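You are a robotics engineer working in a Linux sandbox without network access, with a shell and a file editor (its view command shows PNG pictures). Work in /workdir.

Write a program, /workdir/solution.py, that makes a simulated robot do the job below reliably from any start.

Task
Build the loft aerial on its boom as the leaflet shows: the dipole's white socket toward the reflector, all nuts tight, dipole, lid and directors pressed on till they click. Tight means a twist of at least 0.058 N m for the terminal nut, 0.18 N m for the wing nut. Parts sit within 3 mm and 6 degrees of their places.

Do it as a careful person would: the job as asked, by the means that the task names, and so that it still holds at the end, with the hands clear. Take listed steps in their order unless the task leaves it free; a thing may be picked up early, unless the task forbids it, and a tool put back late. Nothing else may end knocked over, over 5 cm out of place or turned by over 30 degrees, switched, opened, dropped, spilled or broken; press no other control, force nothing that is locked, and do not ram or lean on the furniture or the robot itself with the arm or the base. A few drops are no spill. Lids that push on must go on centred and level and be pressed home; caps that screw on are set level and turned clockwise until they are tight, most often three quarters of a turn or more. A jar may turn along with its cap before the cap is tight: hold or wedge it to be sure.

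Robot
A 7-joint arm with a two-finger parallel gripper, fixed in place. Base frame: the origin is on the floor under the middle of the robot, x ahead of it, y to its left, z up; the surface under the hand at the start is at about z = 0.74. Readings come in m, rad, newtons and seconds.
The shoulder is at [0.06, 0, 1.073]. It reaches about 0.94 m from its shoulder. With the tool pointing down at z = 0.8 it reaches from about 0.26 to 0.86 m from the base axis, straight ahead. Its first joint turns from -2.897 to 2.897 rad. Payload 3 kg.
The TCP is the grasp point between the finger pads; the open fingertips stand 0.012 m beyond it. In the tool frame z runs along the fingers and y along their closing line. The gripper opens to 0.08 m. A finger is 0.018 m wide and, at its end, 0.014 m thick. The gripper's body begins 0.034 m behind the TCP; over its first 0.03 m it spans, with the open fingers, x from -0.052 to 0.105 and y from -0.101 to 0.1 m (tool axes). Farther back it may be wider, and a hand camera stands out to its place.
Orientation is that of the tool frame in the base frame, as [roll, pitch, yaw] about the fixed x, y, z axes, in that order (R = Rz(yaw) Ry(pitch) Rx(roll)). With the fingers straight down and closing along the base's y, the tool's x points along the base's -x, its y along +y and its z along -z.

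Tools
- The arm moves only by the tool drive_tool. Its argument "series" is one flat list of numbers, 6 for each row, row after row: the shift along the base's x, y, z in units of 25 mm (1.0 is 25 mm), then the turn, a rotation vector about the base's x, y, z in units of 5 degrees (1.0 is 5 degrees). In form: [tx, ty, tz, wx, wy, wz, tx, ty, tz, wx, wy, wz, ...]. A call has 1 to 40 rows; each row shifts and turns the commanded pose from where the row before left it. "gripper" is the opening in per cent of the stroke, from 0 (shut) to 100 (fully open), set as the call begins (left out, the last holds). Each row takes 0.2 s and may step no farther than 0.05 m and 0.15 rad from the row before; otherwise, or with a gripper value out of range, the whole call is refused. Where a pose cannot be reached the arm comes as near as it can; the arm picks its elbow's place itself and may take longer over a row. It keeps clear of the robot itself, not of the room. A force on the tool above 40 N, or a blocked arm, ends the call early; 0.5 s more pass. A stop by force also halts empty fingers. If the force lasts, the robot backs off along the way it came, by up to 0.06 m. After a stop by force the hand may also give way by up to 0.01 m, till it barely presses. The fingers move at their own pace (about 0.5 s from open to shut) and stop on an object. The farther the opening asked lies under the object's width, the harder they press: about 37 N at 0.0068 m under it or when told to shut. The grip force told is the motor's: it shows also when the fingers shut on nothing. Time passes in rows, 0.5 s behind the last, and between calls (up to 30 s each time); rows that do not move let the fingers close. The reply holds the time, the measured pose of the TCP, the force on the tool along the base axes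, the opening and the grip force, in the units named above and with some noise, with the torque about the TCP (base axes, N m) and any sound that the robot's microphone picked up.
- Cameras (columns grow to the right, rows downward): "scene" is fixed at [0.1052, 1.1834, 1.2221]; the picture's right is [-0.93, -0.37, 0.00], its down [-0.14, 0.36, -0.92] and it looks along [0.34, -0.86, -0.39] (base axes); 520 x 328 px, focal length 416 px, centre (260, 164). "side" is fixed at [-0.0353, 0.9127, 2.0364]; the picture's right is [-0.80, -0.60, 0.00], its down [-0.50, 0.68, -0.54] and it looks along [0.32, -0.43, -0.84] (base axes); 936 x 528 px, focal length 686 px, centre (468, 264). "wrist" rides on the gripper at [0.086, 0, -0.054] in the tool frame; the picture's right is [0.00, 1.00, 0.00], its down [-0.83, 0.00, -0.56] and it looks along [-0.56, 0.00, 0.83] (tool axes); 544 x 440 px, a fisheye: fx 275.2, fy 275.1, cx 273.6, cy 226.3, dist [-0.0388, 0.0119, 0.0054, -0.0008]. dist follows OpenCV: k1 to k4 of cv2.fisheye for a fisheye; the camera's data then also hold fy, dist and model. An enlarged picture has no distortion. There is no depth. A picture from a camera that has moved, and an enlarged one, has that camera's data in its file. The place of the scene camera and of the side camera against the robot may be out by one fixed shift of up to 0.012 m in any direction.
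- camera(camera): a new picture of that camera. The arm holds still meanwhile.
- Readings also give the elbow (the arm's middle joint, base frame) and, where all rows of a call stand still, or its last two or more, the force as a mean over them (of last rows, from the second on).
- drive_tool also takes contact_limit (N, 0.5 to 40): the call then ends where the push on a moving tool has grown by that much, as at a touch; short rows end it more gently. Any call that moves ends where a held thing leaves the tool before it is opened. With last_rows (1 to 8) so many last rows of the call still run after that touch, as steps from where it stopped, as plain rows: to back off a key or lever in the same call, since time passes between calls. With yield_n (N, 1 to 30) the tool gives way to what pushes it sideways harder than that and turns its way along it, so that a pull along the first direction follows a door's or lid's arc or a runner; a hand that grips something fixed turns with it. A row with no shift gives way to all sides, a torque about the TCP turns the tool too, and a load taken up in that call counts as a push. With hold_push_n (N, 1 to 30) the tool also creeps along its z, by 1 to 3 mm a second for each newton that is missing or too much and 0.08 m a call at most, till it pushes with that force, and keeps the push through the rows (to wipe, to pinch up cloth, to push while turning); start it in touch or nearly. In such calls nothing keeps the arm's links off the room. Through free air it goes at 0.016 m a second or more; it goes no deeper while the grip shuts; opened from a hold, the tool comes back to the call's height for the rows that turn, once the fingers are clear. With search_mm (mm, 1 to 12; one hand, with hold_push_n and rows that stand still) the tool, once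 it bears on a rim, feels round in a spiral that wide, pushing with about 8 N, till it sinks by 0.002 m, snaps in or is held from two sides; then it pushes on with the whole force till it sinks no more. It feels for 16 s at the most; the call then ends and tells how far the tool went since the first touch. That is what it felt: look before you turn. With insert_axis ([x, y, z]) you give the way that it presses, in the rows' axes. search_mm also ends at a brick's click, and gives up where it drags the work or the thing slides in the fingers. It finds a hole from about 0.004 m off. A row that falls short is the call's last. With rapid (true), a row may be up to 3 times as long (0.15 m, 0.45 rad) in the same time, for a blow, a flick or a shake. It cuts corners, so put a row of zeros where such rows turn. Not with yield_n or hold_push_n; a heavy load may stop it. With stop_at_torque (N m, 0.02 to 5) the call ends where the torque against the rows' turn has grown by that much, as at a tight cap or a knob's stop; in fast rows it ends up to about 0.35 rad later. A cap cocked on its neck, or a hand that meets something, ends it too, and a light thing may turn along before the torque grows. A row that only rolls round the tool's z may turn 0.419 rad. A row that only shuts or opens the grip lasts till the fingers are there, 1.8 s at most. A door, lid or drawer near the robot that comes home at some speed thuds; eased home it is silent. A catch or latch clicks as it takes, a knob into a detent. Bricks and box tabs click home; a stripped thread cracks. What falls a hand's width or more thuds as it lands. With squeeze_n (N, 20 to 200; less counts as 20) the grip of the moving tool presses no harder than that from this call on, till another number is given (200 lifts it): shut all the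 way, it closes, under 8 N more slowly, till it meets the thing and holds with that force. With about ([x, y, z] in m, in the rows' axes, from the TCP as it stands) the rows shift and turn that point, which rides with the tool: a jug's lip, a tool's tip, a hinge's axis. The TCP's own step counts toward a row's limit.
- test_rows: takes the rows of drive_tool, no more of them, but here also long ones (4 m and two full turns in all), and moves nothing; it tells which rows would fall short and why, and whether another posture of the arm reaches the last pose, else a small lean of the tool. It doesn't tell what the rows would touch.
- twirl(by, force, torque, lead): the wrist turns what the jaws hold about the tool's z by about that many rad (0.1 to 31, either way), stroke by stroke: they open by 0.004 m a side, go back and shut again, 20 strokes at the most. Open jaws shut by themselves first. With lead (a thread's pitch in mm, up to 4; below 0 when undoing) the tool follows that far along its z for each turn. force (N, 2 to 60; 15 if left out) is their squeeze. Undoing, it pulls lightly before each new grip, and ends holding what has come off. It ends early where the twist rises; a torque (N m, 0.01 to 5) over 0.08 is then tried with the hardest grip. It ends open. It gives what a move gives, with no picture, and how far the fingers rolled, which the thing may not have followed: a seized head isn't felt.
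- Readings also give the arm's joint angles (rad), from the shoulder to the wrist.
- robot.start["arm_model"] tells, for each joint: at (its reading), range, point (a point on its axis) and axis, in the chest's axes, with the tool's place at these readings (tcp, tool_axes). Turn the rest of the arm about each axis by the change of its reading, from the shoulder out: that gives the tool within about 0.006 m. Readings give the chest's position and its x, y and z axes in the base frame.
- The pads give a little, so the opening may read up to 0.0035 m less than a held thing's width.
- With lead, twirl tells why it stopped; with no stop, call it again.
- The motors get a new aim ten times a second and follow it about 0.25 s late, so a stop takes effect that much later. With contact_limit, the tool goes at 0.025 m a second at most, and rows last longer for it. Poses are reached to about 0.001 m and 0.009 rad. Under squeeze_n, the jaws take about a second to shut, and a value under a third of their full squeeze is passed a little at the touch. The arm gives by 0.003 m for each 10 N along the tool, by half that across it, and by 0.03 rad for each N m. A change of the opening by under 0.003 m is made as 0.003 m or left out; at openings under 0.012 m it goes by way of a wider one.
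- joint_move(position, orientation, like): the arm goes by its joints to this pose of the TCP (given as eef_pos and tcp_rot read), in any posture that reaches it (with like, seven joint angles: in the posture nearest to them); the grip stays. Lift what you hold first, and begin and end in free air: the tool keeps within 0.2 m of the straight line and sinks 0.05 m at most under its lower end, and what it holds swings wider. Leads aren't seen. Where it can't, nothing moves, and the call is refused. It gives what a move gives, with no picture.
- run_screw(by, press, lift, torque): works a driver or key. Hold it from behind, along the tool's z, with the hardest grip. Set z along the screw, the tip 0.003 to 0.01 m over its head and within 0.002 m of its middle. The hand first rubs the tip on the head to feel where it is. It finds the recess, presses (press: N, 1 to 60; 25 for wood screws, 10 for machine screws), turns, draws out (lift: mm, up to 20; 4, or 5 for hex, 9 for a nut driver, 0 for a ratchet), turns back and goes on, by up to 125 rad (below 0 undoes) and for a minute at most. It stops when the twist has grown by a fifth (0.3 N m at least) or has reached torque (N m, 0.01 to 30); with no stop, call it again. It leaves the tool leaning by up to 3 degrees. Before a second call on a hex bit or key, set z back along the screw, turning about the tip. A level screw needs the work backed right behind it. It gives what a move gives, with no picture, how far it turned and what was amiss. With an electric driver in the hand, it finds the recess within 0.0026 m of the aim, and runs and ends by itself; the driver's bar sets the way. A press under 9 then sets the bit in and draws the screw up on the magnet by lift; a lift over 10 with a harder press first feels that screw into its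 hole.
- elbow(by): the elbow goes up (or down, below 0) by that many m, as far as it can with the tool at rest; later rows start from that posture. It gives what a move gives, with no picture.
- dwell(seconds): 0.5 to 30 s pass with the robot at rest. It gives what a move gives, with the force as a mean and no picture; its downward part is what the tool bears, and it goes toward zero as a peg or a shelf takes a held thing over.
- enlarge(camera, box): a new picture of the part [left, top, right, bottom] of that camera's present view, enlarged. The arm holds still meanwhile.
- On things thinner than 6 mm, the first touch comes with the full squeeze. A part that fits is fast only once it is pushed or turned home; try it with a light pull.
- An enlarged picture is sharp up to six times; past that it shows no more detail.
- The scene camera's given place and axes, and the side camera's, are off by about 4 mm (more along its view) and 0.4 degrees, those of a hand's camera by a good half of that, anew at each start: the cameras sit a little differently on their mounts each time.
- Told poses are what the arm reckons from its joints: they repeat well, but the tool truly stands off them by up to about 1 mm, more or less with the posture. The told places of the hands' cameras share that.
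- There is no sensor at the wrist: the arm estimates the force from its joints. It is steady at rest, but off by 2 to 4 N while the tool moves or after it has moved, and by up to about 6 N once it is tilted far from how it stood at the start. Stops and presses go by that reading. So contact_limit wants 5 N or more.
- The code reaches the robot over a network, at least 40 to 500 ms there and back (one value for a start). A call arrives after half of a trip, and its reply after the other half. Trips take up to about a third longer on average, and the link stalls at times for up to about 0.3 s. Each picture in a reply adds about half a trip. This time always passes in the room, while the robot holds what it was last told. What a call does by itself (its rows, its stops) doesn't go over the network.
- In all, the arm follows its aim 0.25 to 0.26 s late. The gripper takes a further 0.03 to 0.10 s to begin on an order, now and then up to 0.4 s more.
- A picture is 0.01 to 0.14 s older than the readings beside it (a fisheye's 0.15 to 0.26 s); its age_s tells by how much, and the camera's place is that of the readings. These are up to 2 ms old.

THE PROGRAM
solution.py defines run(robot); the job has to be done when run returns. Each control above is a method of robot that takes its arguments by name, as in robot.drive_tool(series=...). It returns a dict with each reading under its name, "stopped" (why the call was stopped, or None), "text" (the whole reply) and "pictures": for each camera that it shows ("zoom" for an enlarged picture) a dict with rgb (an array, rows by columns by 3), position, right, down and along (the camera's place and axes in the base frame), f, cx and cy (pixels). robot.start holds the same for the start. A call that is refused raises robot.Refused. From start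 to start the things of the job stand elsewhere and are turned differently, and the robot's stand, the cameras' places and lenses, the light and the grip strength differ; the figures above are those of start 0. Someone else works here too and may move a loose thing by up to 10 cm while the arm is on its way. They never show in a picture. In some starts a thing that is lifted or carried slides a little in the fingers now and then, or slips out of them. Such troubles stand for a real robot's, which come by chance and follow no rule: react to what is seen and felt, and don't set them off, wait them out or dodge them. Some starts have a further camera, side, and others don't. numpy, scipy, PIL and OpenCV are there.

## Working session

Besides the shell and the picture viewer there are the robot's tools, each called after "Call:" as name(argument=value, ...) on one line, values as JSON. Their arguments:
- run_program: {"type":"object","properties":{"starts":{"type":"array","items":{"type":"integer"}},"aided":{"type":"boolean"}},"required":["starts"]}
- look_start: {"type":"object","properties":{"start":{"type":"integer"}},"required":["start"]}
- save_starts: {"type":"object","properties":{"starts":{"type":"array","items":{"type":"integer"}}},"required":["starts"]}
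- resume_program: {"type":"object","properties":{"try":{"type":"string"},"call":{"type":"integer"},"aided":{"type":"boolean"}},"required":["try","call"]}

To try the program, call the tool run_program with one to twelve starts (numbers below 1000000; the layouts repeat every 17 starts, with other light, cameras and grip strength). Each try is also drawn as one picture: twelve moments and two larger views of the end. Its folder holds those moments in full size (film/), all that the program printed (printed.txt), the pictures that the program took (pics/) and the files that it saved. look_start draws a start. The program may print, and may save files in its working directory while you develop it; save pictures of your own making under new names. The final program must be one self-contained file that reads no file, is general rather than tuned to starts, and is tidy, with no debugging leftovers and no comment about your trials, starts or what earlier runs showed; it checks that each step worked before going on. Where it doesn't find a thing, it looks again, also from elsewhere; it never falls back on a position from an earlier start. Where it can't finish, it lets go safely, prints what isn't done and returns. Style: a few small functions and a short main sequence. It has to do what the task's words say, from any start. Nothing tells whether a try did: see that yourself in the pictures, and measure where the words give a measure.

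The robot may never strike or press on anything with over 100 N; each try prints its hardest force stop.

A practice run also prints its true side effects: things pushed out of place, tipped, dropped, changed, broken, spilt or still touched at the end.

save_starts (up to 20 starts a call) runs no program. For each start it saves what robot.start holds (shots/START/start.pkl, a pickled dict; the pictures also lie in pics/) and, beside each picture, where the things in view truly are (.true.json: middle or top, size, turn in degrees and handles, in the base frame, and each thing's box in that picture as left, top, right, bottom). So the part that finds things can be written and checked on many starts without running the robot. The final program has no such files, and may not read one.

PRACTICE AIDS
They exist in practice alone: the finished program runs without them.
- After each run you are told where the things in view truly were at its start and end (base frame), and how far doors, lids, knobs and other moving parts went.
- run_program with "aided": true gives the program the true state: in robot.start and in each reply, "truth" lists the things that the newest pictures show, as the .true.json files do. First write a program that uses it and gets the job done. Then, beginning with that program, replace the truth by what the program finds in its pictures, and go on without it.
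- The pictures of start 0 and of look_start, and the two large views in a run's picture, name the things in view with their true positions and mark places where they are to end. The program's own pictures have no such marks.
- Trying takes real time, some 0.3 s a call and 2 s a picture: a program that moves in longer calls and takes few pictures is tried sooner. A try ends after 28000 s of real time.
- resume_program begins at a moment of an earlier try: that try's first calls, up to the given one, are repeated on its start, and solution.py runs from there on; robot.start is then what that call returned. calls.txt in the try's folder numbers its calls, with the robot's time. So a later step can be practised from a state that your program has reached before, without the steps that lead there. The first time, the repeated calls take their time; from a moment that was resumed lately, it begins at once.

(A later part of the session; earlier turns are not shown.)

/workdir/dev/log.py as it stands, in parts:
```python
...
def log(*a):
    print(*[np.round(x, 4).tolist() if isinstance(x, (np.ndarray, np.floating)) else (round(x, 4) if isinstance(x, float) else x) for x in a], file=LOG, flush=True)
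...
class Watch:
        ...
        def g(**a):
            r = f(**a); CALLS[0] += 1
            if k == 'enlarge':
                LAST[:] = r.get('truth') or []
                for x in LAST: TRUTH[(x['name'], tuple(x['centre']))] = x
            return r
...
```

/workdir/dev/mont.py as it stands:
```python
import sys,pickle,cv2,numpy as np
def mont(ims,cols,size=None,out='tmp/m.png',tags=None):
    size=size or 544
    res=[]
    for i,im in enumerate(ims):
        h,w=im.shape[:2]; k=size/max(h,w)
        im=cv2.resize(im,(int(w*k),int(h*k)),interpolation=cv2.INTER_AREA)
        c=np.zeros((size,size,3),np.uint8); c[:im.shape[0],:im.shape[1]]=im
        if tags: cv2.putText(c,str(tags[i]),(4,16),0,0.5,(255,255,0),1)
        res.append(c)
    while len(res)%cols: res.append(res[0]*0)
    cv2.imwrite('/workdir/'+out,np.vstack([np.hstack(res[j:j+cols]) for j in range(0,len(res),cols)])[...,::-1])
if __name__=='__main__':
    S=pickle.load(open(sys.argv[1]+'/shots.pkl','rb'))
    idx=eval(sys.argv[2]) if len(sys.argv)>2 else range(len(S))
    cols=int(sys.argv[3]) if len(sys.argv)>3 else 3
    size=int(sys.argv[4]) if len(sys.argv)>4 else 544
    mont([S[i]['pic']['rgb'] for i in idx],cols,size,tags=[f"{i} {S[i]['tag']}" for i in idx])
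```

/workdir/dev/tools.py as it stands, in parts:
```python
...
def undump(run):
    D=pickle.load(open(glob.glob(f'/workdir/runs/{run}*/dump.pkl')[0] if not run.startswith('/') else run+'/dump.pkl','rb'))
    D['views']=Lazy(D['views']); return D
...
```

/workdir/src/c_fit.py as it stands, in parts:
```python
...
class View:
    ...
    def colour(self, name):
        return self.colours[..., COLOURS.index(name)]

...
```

View /workdir/runs/026_start222/film.png

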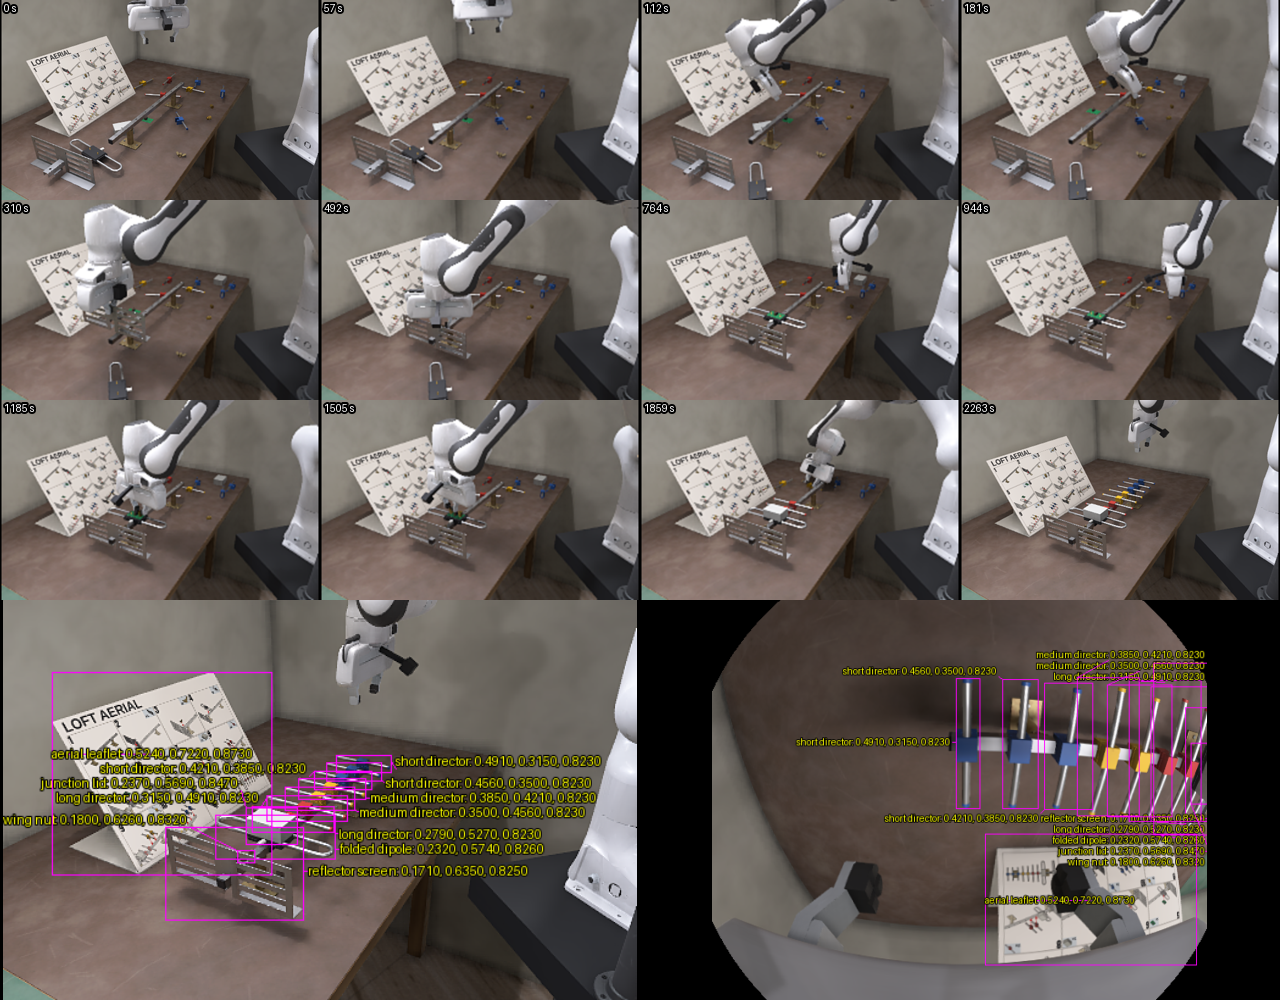

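```bash
cd /workdir; grep -v '^   >' runs/026*/log.txt | grep -v "   try" | cut -c1-190 | head -150
```

```text
leaflet 0.9397000074386597 0.9998999834060669 1.0 
SWING [0.2181, 0.0106, -0.2448, -0.0113, 0.0449, 0.0201, -0.0334]
found red director 0.7986000180244446 0.9980999827384949 0.8696 [true d [1.4, -0.2, 0.7] tilt 0 yaw 51.0 vs 52.6]
found red director 0.6949999928474426 0.9351999759674072 0.88 [true d [1.1, 0.1, 0.2] tilt 90 yaw 156.0 vs 155.4]
found blue director 0.829200029373169 0.902899980545044 0.8784 [true d [-0.4, 0.1, 0.2] tilt 90 yaw -90.0 vs -89.6]
found blue director 0.7724000215530396 0.9984999895095825 0.7111 [true d [1.8, -1.6, 0.2] tilt 90 yaw 62.0 vs 63.0]
found blue director 0.8726999759674072 0.9984999895095825 0.619 [true d [0.3, -0.7, 0.7] tilt 0 yaw 60.0 vs 58.6]
found matching board 0.8988999724388123 0.8026999831199646 1.0 [true d [0.4, 0.8, 0.1] tilt 0 yaw -43.0 vs 137.0]
found yellow director 0.8422999978065491 0.9984999895095825 0.8793 [true d [1.2, -0.2, 0.2] tilt 90 yaw -142.0 vs -140.4]
found yellow director 0.7110999822616577 0.9980000257492065 0.8913 [true d [1.2, -0.2, 0.2] tilt 90 yaw -46.0 vs -47.8]
found terminal nut 0.7477999925613403 0.9991999864578247 0.75 [true d [-0.2, -0.0, 0.0] tilt 90 yaw 10.0 vs 23.2]
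found terminal nut 0.7404000163078308 0.9991000294685364 0.6875 [true d [-1.0, 1.1, 0.0] tilt 90 yaw -96.0 vs -92.3]
survey 10 missing ['reflector', 'wing nut', 'dipole', 'lid']
survey 11 missing ['reflector', 'wing nut', 'dipole', 'lid']
found wing nut 0.8245000243186951 0.9994999766349792 0.9143 [true d [-1.0, -1.1, 0.2] tilt 90 yaw 52.0 vs 52.3]
found dipole 0.792900025844574 0.8287000060081482 0.8649 [true d [-0.8, 0.0, 0.3] tilt 0 yaw 126.0 vs 126.8]
found lid 0.8450999855995178 0.9998000264167786 0.7931 [true d [-0.0, -0.8, 0.3] tilt 0 yaw -176.0 vs 3.9]
survey 12 missing ['reflector']
SWING [-0.2256, -0.0008, 0.2315, 0.0006, -0.0125, -0.0055, 0.0049]
FORGET terminal nut 0.4667 [true d [-1.0, 1.1, 0.0] tilt 90 yaw -96.0 vs -92.3]
found terminal nut 0.7336999773979187 0.9991999864578247 0.6429 [true d [0.2, -4.1, 0.0] tilt 90 yaw -96.0 vs 90.8]
survey 13 missing ['reflector']
SWING [-0.3264, 0.0287, 0.4603, 0.0154, -0.2349, -0.0498, 0.1213]
found reflector 0.7929999828338623 0.9987999796867371 0.8144 [true d [1.5, 0.5, 0.3] tilt 0 yaw 136.0 vs 136.7]
survey 14 missing []
STATE s0 calls 37 views 15
==== STEP 0 reflector t 65.9
locate 15 dipole as dipole True q 0.9199000000953674 sight 0.9988999962806702 edges 0.7215 moved 0.1907 up 1.0 [true d [1.3, -0.1, 0.3] tilt 0 yaw 126.0 vs 125.9]
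PREP dipole hold 10 twist 0 margin 0.007 lean -50.0 -50.0 to [-0.1697, -0.1096]
standoff 16 0.8345 [-1.2286, -1.7676, 0.0005] 0.5107 [true d [0.1, -1.9, 0.3] tilt 0 yaw 126.0 vs 126.5]
gripped 39.6 40.0 [0.0041, 0.6196, -0.5305]
down [0.1098, 0.3842, 0.1695]
locate 17 matching board as matching board True q 0.9467999935150146 sight 0.9995999932289124 edges 1.0 moved 0.7728 up 1.0 [true d [0.8, 0.4, 0.1] tilt 0 yaw -43.0 vs 137.4]
PREP matching board hold 0 twist 0 margin 0.007 lean -18.0 -18.0 to [0.235, 0.125]
standoff 18 0.9877 [0.935, 0.5976, 0.0034] 0.0736 [true d [1.7, 1.0, 0.1] tilt 0 yaw -43.0 vs 137.4]
gripped 13.1 14.0 [-0.6097, 0.7282, 0.6744]
down [0.6668, -0.296, 0.8744]
locate 19 lid as lid True q 0.9585999846458435 sight 0.9998000264167786 edges 1.0 moved 0.7386 up 1.0 [true d [0.9, -0.3, 0.3] tilt 0 yaw -176.0 vs 3.8]
PREP lid hold 1 twist 0 margin 0.0025 lean -50.0 -50.0 to [0.715, -0.095]
standoff 20 1.0 [0.6151, -0.3776, 0.0014] 0.0093 [true d [1.5, -0.7, 0.3] tilt 0 yaw -176.0 vs 3.8]
gripped 69.7 69.6 [0.0062, 0.0266, -0.5428]
SWING [0.2571, 0.0339, -0.3309, 0.0166, 0.182, -0.0516, -0.1197]
down [0.1326, 0.4951, -0.0428]
SWING [-0.4487, 0.0354, 0.4665, -0.0114, -0.146, 0.0357, 0.1039]
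locate 21 blue director as blue director True q 0.8495000004768372 sight 0.9983000159263611 edges 0.8779 moved 1.3172 up 0.0 [true d [0.0, 0.2, 0.2] tilt 90 yaw -90.0 vs -90.9]
PREP blue director hold 2 twist 0 margin 0.0025 lean 30.0 -52.0 to [0.675, -0.175]
SWING [0.2948, -0.1586, 0.0702, -0.1956, 2.1471, 0.2491, -1.7338]
standoff 22 0.7622 [-0.0293, 0.9577, 0.0111] 0.5168 [true d [0.0, 1.1, 0.2] tilt 90 yaw -90.0 vs -90.4]
gripped 23.7 23.8 [-0.2186, -0.3756, -0.1331]
SWING [-1.0089, -0.0152, 1.0048, -0.0, 0.0058, 0.0213, -0.0026]
down [-0.2526, 0.2945, 0.4645]
SWING [-0.2797, 0.1985, 0.4343, -0.0336, -0.4845, 0.1346, 0.2396]
locate 23 reflector as reflector True q 0.8833000063896179 sight 0.9988999962806702 edges 0.6979 moved 1.3263 up 1.0 [true d [0.8, -0.6, 0.3] tilt 0 yaw 136.0 vs 136.6]
PREP reflector hold 0 twist 0 margin 0.007 lean 16.0 16.0 to [0.013, 0.1112]
SWING [0.1935, 0.0315, -0.3067, -0.0023, 0.3486, 0.0022, -0.1546]
standoff 24 0.7619 [-0.1499, 1.1673, 0.0035] 0.0177 [true d [0.7, 0.6, 0.3] tilt 0 yaw 136.0 vs 136.6]
gripped 1.8 2.0 [0.5225, -0.1187, -0.2319]
SWING [-0.2955, 0.0528, 0.3991, 0.0033, -0.3677, -0.0115, 0.1959]
down [1.1211, -0.5768, 0.4681]
locate 25 reflector as reflector True q 0.9072999954223633 sight 0.9988999962806702 edges 0.7518 moved 1.8897 up 1.0 [true d [0.2, 0.0, 0.3] tilt 0 yaw -143.0 vs -143.4]
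MOUNT reflector hold 0 margin 0.007 q7 -2.4688
standoff 26 0.8696 [-0.6556, 0.2805, 0.0021] 0.1097 [true d [-0.4, 0.3, 0.3] tilt 0 yaw -143.0 vs -143.5]
gripped 1.8 2.0 [-0.1305, -0.3752, -0.4323]
SWING [-0.2328, 0.0251, 0.2644, -0.0074, -0.1684, 0.0194, 0.1042]
in hand 27 reflector 0.752 [-0.6461, 0.3314, -0.4282] [-0.4823, 0.0502, 0.3067] [true d [1.1, -1.1, 1.1] tilt 0 yaw -45.0 vs -45.1]
seat 0.9215 [0.9726, -1.1938, -0.0276]
TROUBLE the reflector met something on its way down
down [-0.3305, 0.2248, 0.1677]
SWING [0.1515, 0.0065, -0.2316, 0.0179, 0.1499, -0.035, -0.0637]
locate 28 reflector as reflector True q 0.9007999897003174 sight 0.9988999962806702 edges 0.7753 moved 0.2509 up 1.0 [true d [0.7, 0.1, 0.3] tilt 0 yaw -143.0 vs -143.3]
MOUNT reflector hold 0 margin 0.007 q7 -2.4688
standoff 29 0.7674 [-0.8588, -0.2548, 0.0017] 0.1156 [true d [-0.2, -0.2, 0.3] tilt 0 yaw -143.0 vs -143.4]
gripped 1.8 2.0 [-0.8298, 0.3932, -0.6324]
SWING [-0.3426, 0.0415, 0.3882, -0.0008, -0.255, 0.0187, 0.1625]
in hand 30 reflector 0.7466 [-0.672, 0.3793, -0.3036] [-0.3916, -0.0024, 0.4681] [true d [1.5, -1.1, 0.8] tilt 0 yaw -45.0 vs -45.5]
seat 0.9199 [0.1566, -0.5804, -0.0435]
   where [-0.0101, -0.354, 14.5236]
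   where [0.2117, -0.4588, 10.7877]
   where [-0.7297, -0.934, 0.4988]
   where [-0.8709, -0.8457, 0.4988]
seated 31 reflector 0.8694 [0.6229, -0.9769, 0.866] [-0.4504, -0.5268, -0.2281] [true d [0.7, 0.1, 0.3] tilt 0 yaw -45.0 vs -45.0]
STATE s1 calls 209 views 32
==== STEP 1 wing nut t 379.9
locate 32 wing nut as wing nut True q 0.8892999887466431 sight 0.9993000030517578 edges 1.0 moved 1.87 up 0.0206 [true d [0.1, -0.5, 0.2] tilt 90 yaw 52.0 vs 51.6]
PREP wing nut hold 1 twist 0 margin 0.007 lean 34.0 -50.8175 to [0.155, -0.175]
SWING [-0.3629, 0.045, 0.3664, 0.0057, -0.0643, -0.1327, 0.0125]
standoff 33 0.9953 [-0.9707, 1.2489, 0.1337] 0.841 [true d [-0.8, 0.8, 0.2] tilt 90 yaw 52.0 vs 51.9]
gripped 32.7 34.2 [-0.1231, 0.097, 0.3882]
SWING [0.3162, 0.0142, -0.3128, 0.0174, 0.1116, -0.0769, -0.0787]
down [0.4258, -0.0224, 0.1407]
locate 34 wing nut as yellow director False q 0.983299970626831 sight 0.18629999458789825 edges 0.3191 moved 63.9049 up 0.0 [true d [-441.6, 106.9, 0.2] tilt 90 yaw -46.0 vs 53.8]
found wing nut 0.6180999875068665 0.9988999962806702 0.7934 [true d [0.9, -0.4, 0.3] tilt 0 yaw 51.0 vs 50.9]
locate 35 wing nut as wing nut True q 0.7450000047683716 sight 0.9990000128746033 edges 0.9462 moved 0.2006 up 0.9998 [true d [1.0, -0.5, 0.3] tilt 0 yaw 51.0 vs 50.9]
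MOUNT wing nut hold 0 margin 0.007 q7 -0.9434
SWING [-0.2247, 0.0185, 0.1775, -0.009, -0.2184, 0.0165, 0.1589]
standoff 36 0.8626 [-0.1464, -1.249, 0.0007] 1.596 [true d [0.9, -2.0, 0.3] tilt 0 yaw 51.0 vs 50.5]
gripped 12.9 13.8 [0.1351, -0.2655, 0.2701]
in hand 37 wing nut 0.681 [-1.9719, 0.3905, -1.0043] [-0.0221, -0.0843, -0.2374] [true d [-0.9, 0.2, 0.5] tilt 1 yaw -44.0 vs -44.4]
seat 0.835 [-0.2052, -0.4622, 1.0865]
   where [-3.0326, -0.1221, 7.5109]
   torque stop at 59.4836
   torque stop at 53.2957
   tight after 12
seated 38 wing nut 0.8119 [0.5781, 1.1922, 0.773] [-0.3768, -0.3746, -1.5856] [true d [1.5, -0.8, -0.7] tilt 0 yaw -106.0 vs -104.7]
STATE s2 calls 302 views 39
==== STEP 2 dipole t 643.8
SWING [0.5301, 0.0852, -0.5989, -0.0232, 0.2828, 0.1297, -0.1346]
locate 39 dipole as dipole True q 0.944599986076355 sight 0.9988999962806702 edges 0.7662 moved 2.808 up 1.0 [true d [1.3, -0.9, 0.3] tilt 0 yaw 86.0 vs 86.5]
MOUNT dipole hold 0 margin 0.007 q7 -1.0847
SWING [-0.3071, 0.0854, 0.3632, -0.0127, -0.3162, 0.0569, 0.179]
standoff 40 0.8366 [0.0766, -0.2661, 0.0021] 0.1963 [true d [1.4, -1.2, 0.3] tilt 0 yaw 86.0 vs 86.3]
gripped 69.7 69.6 [0.0476, 0.2002, -0.0305]
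in hand 41 dipole 0.8112 [-0.3602, 0.282, -0.2597] [-0.1381, -0.1334, -0.0502] [true d [0.9, -0.4, 0.9] tilt 1 yaw -45.0 vs -44.9]
seat 0.9237 [-0.9035, -0.3299, 0.1054]
   where [-1.8088, 0.4165, 0.8618]
seated 42 dipole 0.9202 [-0.5445, -0.01, 1.132] [-0.0714, -0.2477, -0.1404] [true d [1.0, -0.3, 0.3] tilt 0 yaw -45.0 vs -45.0]
STATE s3 calls 331 views 43
==== STEP 3 matching board t 701.9
SWING [0.2154, 0.0209, -0.2353, 0.0137, 0.1767, -0.049, -0.1052]
locate 43 matching board as matching board True q 0.9435999989509583 sight 0.9995999932289124 edges 1.0 moved 1.4388 up 1.0 [true d [0.2, -0.8, 0.1] tilt 0 yaw -43.0 vs 137.4]
MOUNT matching board hold 0 margin 0.007 q7 -2.6253
standoff 44 1.0 [0.8702, -0.9362, 0.0035] 0.01 [true d [1.0, -1.8, 0.1] tilt 0 yaw -43.0 vs 137.5]
gripped 13.1 14.0 [0.1711, -0.2173, 0.175]
SWING [-0.4495, 0.0518, 0.467, -0.002, -0.2367, 0.0207, 0.1573]
in hand 45 matching board 0.9045 [-1.0767, 0.1387, -0.5458] [-0.0872, -0.0757, 0.2695] [true d [1.3, -1.1, 1.1] tilt 0 yaw -45.0 vs 134.7]
seat 0.8196 [0.1843, -0.0293, 0.9289]
   where [0.3184, 0.1631, 11.0469]
   where [0.4601, -0.2611, 8.0469]
   where [2.3405, 2.8367, 0.7462]
   where [2.3405, 2.8221, 0.7451]
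seated 46 matching board 1.0 [-1.5091, -0.6117, 1.1541] [-0.3996, 0.4789, 0.0111] [true d [2.1, -0.4, 0.1] tilt 0 yaw -45.0 vs -45.0]
STATE s4 calls 357 views 47
==== STEP 4 terminal nut t 743.4
SWING [0.442, 0.022, -0.4286, 0.0083, 0.1377, -0.0279, -0.0982]
locate 47 terminal nut as terminal nut False q 0.9009000062942505 sight 0.9990000128746033 edges 0.4554 moved 3.1408 up -0.0 [true d [0.2, -1.0, 0.0] tilt 90 yaw -96.0 vs -94.8]
FORGET blue director 0.325 [true d [-2.3, -1.0, 4.7] tilt 90 yaw 46.0 vs 49.1]
found blue director 0.8216999769210815 0.8306000232696533 0.8673 [true d [1.9, -0.8, 0.2] tilt 90 yaw 46.0 vs 47.4]
survey 48 missing ['terminal nut']
found terminal nut 0.7343000173568726 0.9991000294685364 0.6667 [true d [0.5, -2.3, 0.0] tilt 90 yaw -96.0 vs 102.6]
survey 49 missing []
locate 50 terminal nut as terminal nut True q 0.8817999958992004 sight 0.9990000128746033 edges 0.5877 moved 1.2655 up 0.0 [true d [0.8, -1.0, 0.0] tilt 90 yaw -96.0 vs -93.7]
PREP terminal nut hold 6 twist 0 margin 0.007 lean -52.0 34.0 to [0.395, -0.155]
standoff 51 0.6957 [-1.0783, -0.4782, 0.0024] 0.0351 [true d [-0.2, -1.5, 0.0] tilt 90 yaw -96.0 vs -93.6]
gripped 12.9 13.4 [0.1297, 0.1446, 0.4189]
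down [-0.2432, 0.1426, 0.5882]
SWING [0.282, 0.009, -0.2757, -0.0053, 0.0666, 0.0239, -0.0504]
locate 52 terminal nut as terminal nut False q 0.7300999760627747 sight 0.9984999895095825 edges 0.4559 moved 2.5061 up 1.0 [true d [1.8, -1.5, 0.3] tilt 0 yaw -107.0 vs 0.0]
found terminal nut 0.713699996471405 0.9990000128746033 0.68 [true d [-0.5, -1.0, -2.0] tilt 0 yaw -107.0 vs -175.7]
survey 53 missing []
locate 54 terminal nut as terminal nut True q 0.8787000179290771 sight 0.9987999796867371 edges 0.5488 moved 3.5373 up 1.0 [true d [1.9, 0.2, 0.3] tilt 0 yaw -107.0 vs 19.9]
```

```bash
cd /workdir; cat > dev/brief.sh <<'E'
#!/bin/bash
# brief.sh RUN : the log without calls, numbers shortened
grep -v '^   >' /workdir/runs/$1*/log.txt | grep -vE "   try|SWING|STATE" | sed -E 's/([0-9]\.[0-9]{2})[0-9]+/\1/g; s/ director//g; s/terminal nut/tnut/g; s/matching //g; s/true d //' | cut -c1-${2:-170}
E
chmod +x dev/brief.sh; dev/brief.sh 026 | sed -n '/^locate 54/,$p' | grep -v "^gripped\|^down"
```

```text
locate 54 tnut as tnut True q 0.87 sight 0.99 edges 0.54 moved 3.53 up 1.0 [[1.9, 0.2, 0.3] tilt 0 yaw -107.0 vs 19.9]
MOUNT tnut hold 5 margin 0.00 q7 -1.06
standoff 55 0.56 [-0.06, -0.26, 0.00] 0.50 [[1.9, -0.0, 0.3] tilt 0 yaw -107.0 vs 19.4]
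in hand 56 tnut 0.35 [-0.99, 0.44, -0.30] [-0.19, -0.04, -0.00] [[0.5, -0.6, 0.5] tilt 1 yaw 130.0 vs -105.1]
TROUBLE the tnut has shifted in the fingers
locate 57 tnut as tnut False q 0.67 sight 0.99 edges 0.44 moved 1.04 up 1.0 [[-0.2, -1.1, 0.3] tilt 0 yaw -105.0 vs 0.0]
FORGET tnut 0.5 [[0.6, 0.4, 0.0] tilt 90 yaw 10.0 vs 21.9]
found tnut 0.74 0.99 0.6 [[-1.3, -1.4, 0.0] tilt 90 yaw 10.0 vs 179.7]
found tnut 0.71 0.99 0.65 [[3.4, 0.5, -2.0] tilt 0 yaw -105.0 vs 4.9]
survey 58 missing []
locate 59 tnut as tnut False q 0.87 sight 0.99 edges 0.47 moved 2.81 up 1.0 [[1.8, 0.1, 0.3] tilt 0 yaw -105.0 vs -0.1]
FORGET tnut 0.5 [[-1.3, -1.4, 0.0] tilt 90 yaw 10.0 vs 179.7]
found tnut 0.73 0.99 0.54 [[-1.5, -2.1, 0.0] tilt 90 yaw 10.0 vs 179.9]
found tnut 0.71 0.99 0.64 [[1.1, 2.2, -2.0] tilt 0 yaw -105.0 vs 87.5]
survey 60 missing []
locate 61 tnut as tnut True q 0.85 sight 0.99 edges 0.55 moved 4.16 up 1.0 [[1.7, -1.2, 0.3] tilt 0 yaw -105.0 vs 12.7]
MOUNT tnut hold 5 margin 0.00 q7 -1.06
standoff 62 0.56 [0.03, 1.09, 0.00] 0.35 [[1.8, -0.2, 0.3] tilt 0 yaw -105.0 vs 12.4]
in hand 63 tnut 0.28 [-0.78, -0.09, -0.15] [0.04, -0.02, -0.00] [[1.7, -1.7, 0.5] tilt 2 yaw 138.0 vs -105.0]
TROUBLE the tnut has shifted in the fingers
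locate 64 tnut as tnut False q 0.67 sight 0.99 edges 0.43 moved 1.74 up 1.0 [[0.0, -0.9, 0.3] tilt 0 yaw -105.0 vs -0.1]
found tnut 0.72 0.99 0.62 [[1.4, 2.2, -2.0] tilt 0 yaw -105.0 vs 87.1]
survey 65 missing []
locate 66 tnut as tnut False q 0.86 sight 0.99 edges 0.46 moved 2.67 up 1.0 [[1.9, 0.9, 0.3] tilt 0 yaw -105.0 vs 0.0]
found tnut 0.71 0.99 0.61 [[0.9, 1.6, -2.0] tilt 0 yaw -105.0 vs 97.4]
survey 67 missing []
locate 68 tnut as tnut True q 0.83 sight 0.99 edges 0.57 moved 3.60 up 1.0 [[1.7, -1.1, 0.3] tilt 0 yaw -105.0 vs 2.5]
MOUNT tnut hold 0 margin 0.00 q7 -1.06
standoff 69 0.03 [0.30, -1.89, 0.00] 0.04 [[-4.0, 57.0, 0.3] tilt 0 yaw -108.0 vs 2.5]
TROUBLE the tnut is not where it was
locate 70 tnut as yellow False q 0.0 sight 0.0 edges 0.0 moved 59.41 up 1.0 [[-151.5, -41.5, 4.7] tilt 90 yaw -46.0 vs 145.0]
found tnut 0.62 0.99 0.66 [[2.1, -3.1, -2.0] tilt 0 yaw -108.0 vs -159.6]
survey 71 missing []
locate 72 tnut as tnut True q 0.82 sight 0.99 edges 0.53 moved 3.92 up 1.0 [[1.5, -0.0, 0.3] tilt 0 yaw -108.0 vs 9.7]
MOUNT tnut hold 5 margin 0.00 q7 -1.06
standoff 73 0.56 [-0.35, -0.00, 0.00] 0.39 [[1.2, -0.0, 0.3] tilt 0 yaw -108.0 vs 9.3]
in hand 74 tnut 0.41 [-1.40, 0.16, -0.34] [-0.08, -0.06, -0.00] [[0.1, -0.8, 1.0] tilt 2 yaw 135.0 vs -105.3]
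seat 0.61 [-1.19, 0.10, -0.06]
   where [-0.63, -1.07, 5.14]
seated 75 tnut 0.54 [-1.05, 0.21, 1.49] [-0.24, 0.27, 0.03] [[1.6, -0.8, -0.1] tilt 0 yaw 114.0 vs -45.0]
==== STEP 5 tnut t 1217.2
locate 76 tnut as tnut True q 0.89 sight 0.99 edges 0.51 moved 2.39 up -0.0 [[1.0, -0.6, 0.0] tilt 90 yaw 10.0 vs 11.1]
PREP tnut hold 6 twist 0 margin 0.00 lean 34.0 -48.0 to [0.33, -0.15]
standoff 77 0.64 [0.63, -0.99, 0.00] 4.16 [[0.9, -1.7, 0.0] tilt 90 yaw 10.0 vs 7.0]
locate 78 tnut as tnut False q 0.66 sight 0.99 edges 0.42 moved 0.56 up 1.0 [[0.4, -0.8, 0.3] tilt 0 yaw 41.0 vs 5.2]
found tnut 0.72 0.99 0.60 [[0.9, -1.6, -2.0] tilt 0 yaw 41.0 vs -87.7]
survey 79 missing []
locate 80 tnut as tnut True q 0.82 sight 0.99 edges 0.51 moved 3.55 up 1.0 [[0.2, 1.0, 0.3] tilt 0 yaw 41.0 vs 0.0]
MOUNT tnut hold 0 margin 0.00 q7 -1.1
standoff 81 0.55 [0.37, -0.75, 0.00] 2.17 [[0.6, 0.2, 0.3] tilt 0 yaw 41.0 vs -2.2]
in hand 82 tnut 0.33 [-1.43, -0.04, -0.29] [-0.00, -0.05, -0.00] [[0.9, -1.0, 0.4] tilt 0 yaw -92.0 vs -135.0]
TROUBLE the tnut has shifted in the fingers
locate 83 tnut as tnut False q 0.66 sight 0.99 edges 0.41 moved 2.33 up 1.0 [[1.5, -0.1, 0.3] tilt 0 yaw 41.0 vs 0.0]
found tnut 0.70 0.99 0.54 [[0.2, 2.0, -2.0] tilt 0 yaw 41.0 vs -78.9]
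survey 84 missing []
locate 85 tnut as tnut True q 0.84 sight 0.99 edges 0.57 moved 3.05 up 1.0 [[1.4, 0.4, 0.3] tilt 0 yaw 41.0 vs 0.2]
MOUNT tnut hold 0 margin 0.00 q7 -1.1
standoff 86 0.55 [-0.27, 0.06, 0.00] 0.53 [[1.1, 0.5, 0.3] tilt 0 yaw 41.0 vs 0.7]
in hand 87 tnut 0.3 [-0.32, 0.26, -0.12] [-0.11, -0.01, 0.01] [[1.1, -1.8, -0.6] tilt 0 yaw -94.0 vs -135.0]
TROUBLE the tnut has shifted in the fingers
locate 88 tnut as tnut False q 0.65 sight 0.99 edges 0.43 moved 1.44 up 1.0 [[1.2, -0.5, 0.3] tilt 0 yaw 42.0 vs -0.1]
found tnut 0.72 0.99 0.60 [[0.2, 2.2, -2.0] tilt 0 yaw 42.0 vs -87.5]
survey 89 missing []
locate 90 tnut as tnut True q 0.86 sight 0.99 edges 0.50 moved 3.18 up 1.0 [[1.5, 0.4, 0.3] tilt 0 yaw 42.0 vs 0.1]
MOUNT tnut hold 0 margin 0.00 q7 -1.1
standoff 91 0.71 [-0.72, 0.03, 0.00] 2.70 [[0.8, 0.4, 0.3] tilt 0 yaw 42.0 vs -2.6]
in hand 92 tnut 0.45 [-1.47, 0.48, -0.35] [-0.21, -0.07, -0.02] [[0.6, -0.6, 0.4] tilt 1 yaw -88.0 vs -135.2]
seat 0.64 [-1.01, 0.12, 0.49]
   where [-0.37, -0.78, 5.44]
seated 93 tnut 0.46 [-0.25, 0.56, 1.51] [0.03, -0.20, 0.08] [[1.5, -0.9, -0.1] tilt 0 yaw -105.0 vs -45.0]
==== STEP 6 lid t 1605.1
locate 94 lid as lid True q 0.93 sight 0.99 edges 1.0 moved 0.87 up 1.0 [[0.2, 0.4, 0.3] tilt 0 yaw -136.0 vs 43.8]
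MOUNT lid hold 0 margin 0.00 q7 -2.62
standoff 95 1.0 [-0.31, -0.63, 0.02] 0.04 [[-0.1, -0.2, 0.4] tilt 0 yaw -136.0 vs 43.8]
in hand 96 lid 0.93 [-1.26, 0.10, -0.77] [0.08, -0.25, -0.04] [[1.4, -0.3, 0.9] tilt 0 yaw -45.0 vs 134.7]
seat 0.83 [-0.04, -0.20, 0.82]
   where [1.10, 0.68, 1.31]
seated 97 lid 0.98 [0.27, 0.20, 1.62] [-0.21, 0.23, -0.56] [[1.1, -0.4, 0.3] tilt 0 yaw -46.0 vs -45.0]
==== STEP 7 red t 1654.5
locate 98 red as red True q 0.65 sight 0.99 edges 0.90 moved 2.05 up 0.0 [[0.7, -0.4, 0.2] tilt 90 yaw 156.0 vs 156.5]
PREP red hold 6 twist 0 margin 0.00 lean 0.0 0.0 to [0.25, -0.13]
standoff 99 0.52 [0.75, 0.27, 0.00] 0.50 [[1.4, -0.1, 0.2] tilt 90 yaw 156.0 vs 156.0]
locate 100 red as red True q 0.73 sight 0.99 edges 0.94 moved 1.50 up 0.0 [[0.5, -0.3, 0.2] tilt 90 yaw -164.0 vs -163.7]
PREP red hold 2 twist 0 margin 0.00 lean -52.0 34.0 to [0.39, -0.13]
standoff 101 0.85 [-0.54, -0.64, 0.00] 0.06 [[-0.0, -1.0, 0.2] tilt 90 yaw -164.0 vs -163.6]
locate 102 red as red True q 0.80 sight 0.99 edges 0.86 moved 2.01 up 1.0 [[0.2, 0.1, 0.7] tilt 0 yaw -102.0 vs 77.9]
MOUNT red hold 1 margin 0.00 q7 -2.70
standoff 103 0.66 [0.81, -0.87, 0.00] 0.00 [[1.0, -0.8, 0.7] tilt 0 yaw -102.0 vs 77.9]
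in hand 104 red 0.85 [-1.61, -0.06, -1.37] [-0.00, -0.16, -0.15] [[2.1, -0.6, 1.4] tilt 0 yaw -45.0 vs 134.9]
seat 0.79 [-0.25, -0.27, 0.54]
   where [1.04, 0.31, 1.17]
seated 105 red 0.82 [0.57, 0.33, 1.52] [-0.06, 0.01, 0.12] [[1.5, -0.8, -0.3] tilt 0 yaw -45.0 vs -45.0]
==== STEP 8 red t 1774.9
locate 106 red as red True q 0.68 sight 0.99 edges 0.79 moved 0.97 up 1.0 [[0.1, -0.0, 0.7] tilt 0 yaw 51.0 vs 53.1]
MOUNT red hold 0 margin 0.00 q7 -2.77
standoff 107 0.67 [0.60, -0.52, -0.00] 1.68 [[0.7, -0.6, 0.7] tilt 0 yaw 51.0 vs 51.4]
in hand 108 red 0.9 [-1.75, -0.08, -0.94] [0.01, -0.09, -0.13] [[1.4, -0.3, 1.3] tilt 0 yaw 135.0 vs 135.2]
seat 0.76 [0.32, 0.23, 0.94]
   where [0.97, 1.21, 1.23]
seated 109 red 0.86 [0.33, 0.04, 1.50] [-0.08, 0.15, 0.74] [[0.8, -0.2, -0.3] tilt 0 yaw 136.0 vs -45.0]
==== STEP 9 yellow t 1813.0
locate 110 yellow as yellow True q 0.73 sight 0.99 edges 0.90 moved 1.49 up 0.0 [[0.2, -0.2, 0.2] tilt 90 yaw -46.0 vs -46.3]
PREP yellow hold 4 twist 0 margin 0.00 lean 0.0 0.0 to [0.53, 0.10]
standoff 111 0.80 [-0.48, -0.36, 0.00] 0.21 [[-0.3, -0.5, 0.2] tilt 90 yaw -46.0 vs -46.1]
locate 112 yellow as yellow True q 0.70 sight 0.99 edges 0.88 moved 0.07 up 0.0 [[0.9, -0.0, 0.2] tilt 90 yaw -66.0 vs -66.6]
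PREP yellow hold 2 twist 0 margin 0.00 lean 34.0 -52.0 to [0.55, 0.08]
standoff 113 0.78 [-0.40, 0.11, 0.00] 0.14 [[0.5, 0.1, 0.2] tilt 90 yaw -66.0 vs -66.4]
locate 114 yellow as yellow True q 0.77 sight 0.99 edges 0.86 moved 1.80 up 1.0 [[1.2, 0.4, 0.7] tilt 0 yaw 91.0 vs 91.1]
MOUNT yellow hold 0 margin 0.00 q7 0.21
standoff 115 0.76 [-0.73, -0.97, 0.01] 0.42 [[0.5, -0.5, 0.7] tilt 0 yaw 91.0 vs 90.7]
in hand 116 yellow 0.88 [-1.01, 0.16, -1.07] [0.06, -0.21, 0.35] [[0.1, -0.5, 1.2] tilt 0 yaw -45.0 vs -45.4]
seat 0.87 [-0.47, 0.23, 1.27]
   where [-0.58, 0.34, 1.30]
seated 117 yellow 0.85 [-0.70, 0.04, 1.54] [0.11, -0.28, 0.08] [[1.1, -0.6, -0.3] tilt 0 yaw -45.0 vs -45.0]
==== STEP 10 yellow t 1924.2
locate 118 yellow as yellow True q 0.72 sight 0.99 edges 0.93 moved 0.63 up 0.0 [[0.6, -0.7, 0.2] tilt 90 yaw -142.0 vs -142.0]
PREP yellow hold 2 twist 0 margin 0.00 lean 34.0 -52.0 to [0.47, 0.12]
standoff 119 0.76 [0.94, 0.86, 0.01] 0.08 [[1.6, 0.2, 0.2] tilt 90 yaw -142.0 vs -141.9]
locate 120 yellow as yellow True q 0.70 sight 0.99 edges 0.88 moved 0.90 up 1.0 [[0.8, -0.1, 0.7] tilt 0 yaw -39.0 vs 140.7]
MOUNT yellow hold 0 margin 0.00 q7 0.12
standoff 121 0.83 [-0.47, -0.78, 0.00] 0.01 [[0.4, -0.9, 0.7] tilt 0 yaw -39.0 vs 140.7]
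in hand 122 yellow 0.87 [-0.27, -0.10, -1.08] [0.12, -0.32, -0.04] [[0.4, -0.3, 1.1] tilt 0 yaw 135.0 vs -45.3]
seat 0.76 [-0.94, 0.23, 1.14]
   where [-0.07, 0.44, 1.09]
seated 123 yellow 0.82 [-0.83, 0.03, 1.52] [0.09, -0.15, 0.17] [[1.5, -1.0, -0.3] tilt 0 yaw 135.0 vs -45.0]
==== STEP 11 blue t 2022.6
locate 124 blue as blue True q 0.85 sight 0.99 edges 0.92 moved 0.70 up 1.0 [[0.8, -0.0, 0.7] tilt 0 yaw 60.0 vs 60.1]
MOUNT blue hold 1 margin 0.00 q7 0.03
standoff 125 0.82 [-1.24, 0.13, 0.00] 0.04 [[-0.4, 0.1, 0.7] tilt 0 yaw 60.0 vs 60.1]
in hand 126 blue 0.84 [-0.89, -0.34, -0.80] [0.22, -0.19, 0.18] [[0.6, 0.3, 0.6] tilt 0 yaw -46.0 vs -45.5]
seat 0.74 [-0.64, 1.42, 0.42]
   where [0.32, -0.08, 1.02]
seated 127 blue 0.88 [-0.60, 0.42, 1.55] [0.20, -0.35, -0.09] [[0.8, -0.3, -0.3] tilt 0 yaw -45.0 vs -45.0]
==== STEP 12 blue t 2069.0
locate 128 blue as blue True q 0.76 sight 0.99 edges 0.87 moved 1.79 up 0.0 [[0.9, -0.5, 0.2] tilt 90 yaw 62.0 vs 61.5]
PREP blue hold 2 twist 0 margin 0.00 lean -52.0 34.0 to [0.63, 0.00]
standoff 129 0.82 [0.76, 0.97, 0.00] 0.48 [[1.7, 0.5, 0.2] tilt 90 yaw 62.0 vs 62.0]
locate 130 blue as blue True q 0.74 sight 0.99 edges 0.85 moved 0.60 up 1.0 [[-0.2, -0.1, 0.7] tilt 0 yaw -98.0 vs 81.9]
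MOUNT blue hold 0 margin 0.00 q7 -0.06
standoff 131 0.68 [0.89, -0.38, 0.00] 0.22 [[0.7, -0.5, 0.7] tilt 0 yaw -98.0 vs 81.7]
in hand 132 blue 0.78 [-1.84, -0.32, -0.82] [0.07, -0.27, -0.25] [[0.8, -0.2, 1.6] tilt 0 yaw 136.0 vs -44.5]
seat 0.81 [-0.47, -0.06, 1.23]
   where [-0.86, 0.72, 1.24]
seated 133 blue 0.85 [-0.49, 0.18, 1.19] [0.17, -0.22, -0.55] [[1.1, -0.7, -0.3] tilt 0 yaw 134.0 vs -45.0]
==== STEP 13 blue t 2147.2
locate 134 blue as blue True q 0.79 sight 0.99 edges 0.87 moved 1.48 up 0.0 [[0.9, 0.3, 0.2] tilt 90 yaw 46.0 vs 46.1]
PREP blue hold 2 twist 0 margin 0.00 lean 34.0 -52.0 to [0.67, -0.15]
standoff 135 0.75 [-0.35, -1.40, 0.01] 0.00 [[0.6, -1.1, 0.2] tilt 90 yaw 46.0 vs 46.1]
locate 136 blue as blue True q 0.81 sight 0.99 edges 0.85 moved 0.89 up 1.0 [[0.6, -1.0, 0.7] tilt 0 yaw -114.0 vs 66.1]
MOUNT blue hold 1 margin 0.00 q7 -0.15
standoff 137 0.80 [-0.52, 0.45, 0.00] 0.21 [[0.1, -0.6, 0.7] tilt 0 yaw -114.0 vs 65.9]
in hand 138 blue 0.85 [-0.70, 0.23, -1.07] [-0.03, -0.17, 0.19] [[0.6, -0.6, 1.7] tilt 0 yaw 135.0 vs -45.3]
seat 0.73 [-0.88, 0.34, 0.94]
   where [-0.27, 0.56, 1.39]
seated 139 blue 0.86 [-0.82, 0.06, 1.29] [0.11, -0.25, -0.13] [[1.5, -1.1, -0.3] tilt 0 yaw 135.0 vs -45.0]
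END calls 990
```

```bash
cd /workdir; grep -n -B6 "TROUBLE the reflector" runs/026*/log.txt | cut -c1-330 | tail -5; cat > /tmp/d.py <<'E'
exec(open('/workdir/dev/tools.py').read())
D=undump('026'); V=D['views']; ims=[];tags=[]
for i in (47,51,52,55,56,57,59,63,75,34,37,38):
    v=V[i]; g=v.colour('gold'); m=cv2.GaussianBlur(g,(0,0),12); 
    h,w=g.shape; yy,xx=np.mgrid[:h,:w]; m=m*np.exp(-((yy-h/2)**2+(xx-w/2)**2)/2/(w/3)**2)
    r,c=np.unravel_index(m.argmax(),m.shape); R=int(0.02*v.f/(0.11 if i in (56,63,37) else 0.15))
    sl=np.s_[max(0,r-R):r+R,max(0,c-R):c+R]
    a=cv2.resize((255*(v.rgb[sl]/255.)**0.7).astype('u1'),(300,300)); b=cv2.resize((np.dstack([g[sl]]*3)*255).astype('u1'),(300,300))
    ims.append(np.vstack([a,b]))
cv2.imwrite('tmp/m.png',np.vstack([np.hstack(ims[:6]),np.hstack(ims[6:])])[...,::-1])
E
python3 /tmp/d.py
```

```text
221-   > 314.6 drive_tool {'series': 1, 'contact_limit': 8} p [0.1526, 0.6555, 0.9012] F [-0.9, 1.4, -0.1] Tz 0.07 w 0.0018 31.9  
222-   > 315.5 drive_tool {'series': 1, 'contact_limit': 8} p [0.1513, 0.6557, 0.9008] F [-0.5, 1.4, 0.8] Tz 0.1 w 0.0018 32.7  
223-   > 316.3 drive_tool {'series': 1, 'contact_limit': 8} p [0.1526, 0.6554, 0.9005] F [-0.9, 1.2, 1.7] Tz 0.09 w 0.0018 32.0  
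224-   > 317.5 drive_tool {'series': 3, 'contact_limit': 8} p [0.1524, 0.6555, 0.8979] F [-0.6, -0.1, 2.1] Tz 0.14 w 0.0018 32.0 stopped in row 2: the force on the tool changed by as much as was asked; the commanded pose now lies on the row's line, as far along as the tool got ["stopped in row 2: the force on the tool changed by
225:TROUBLE the reflector met something on its way down
```

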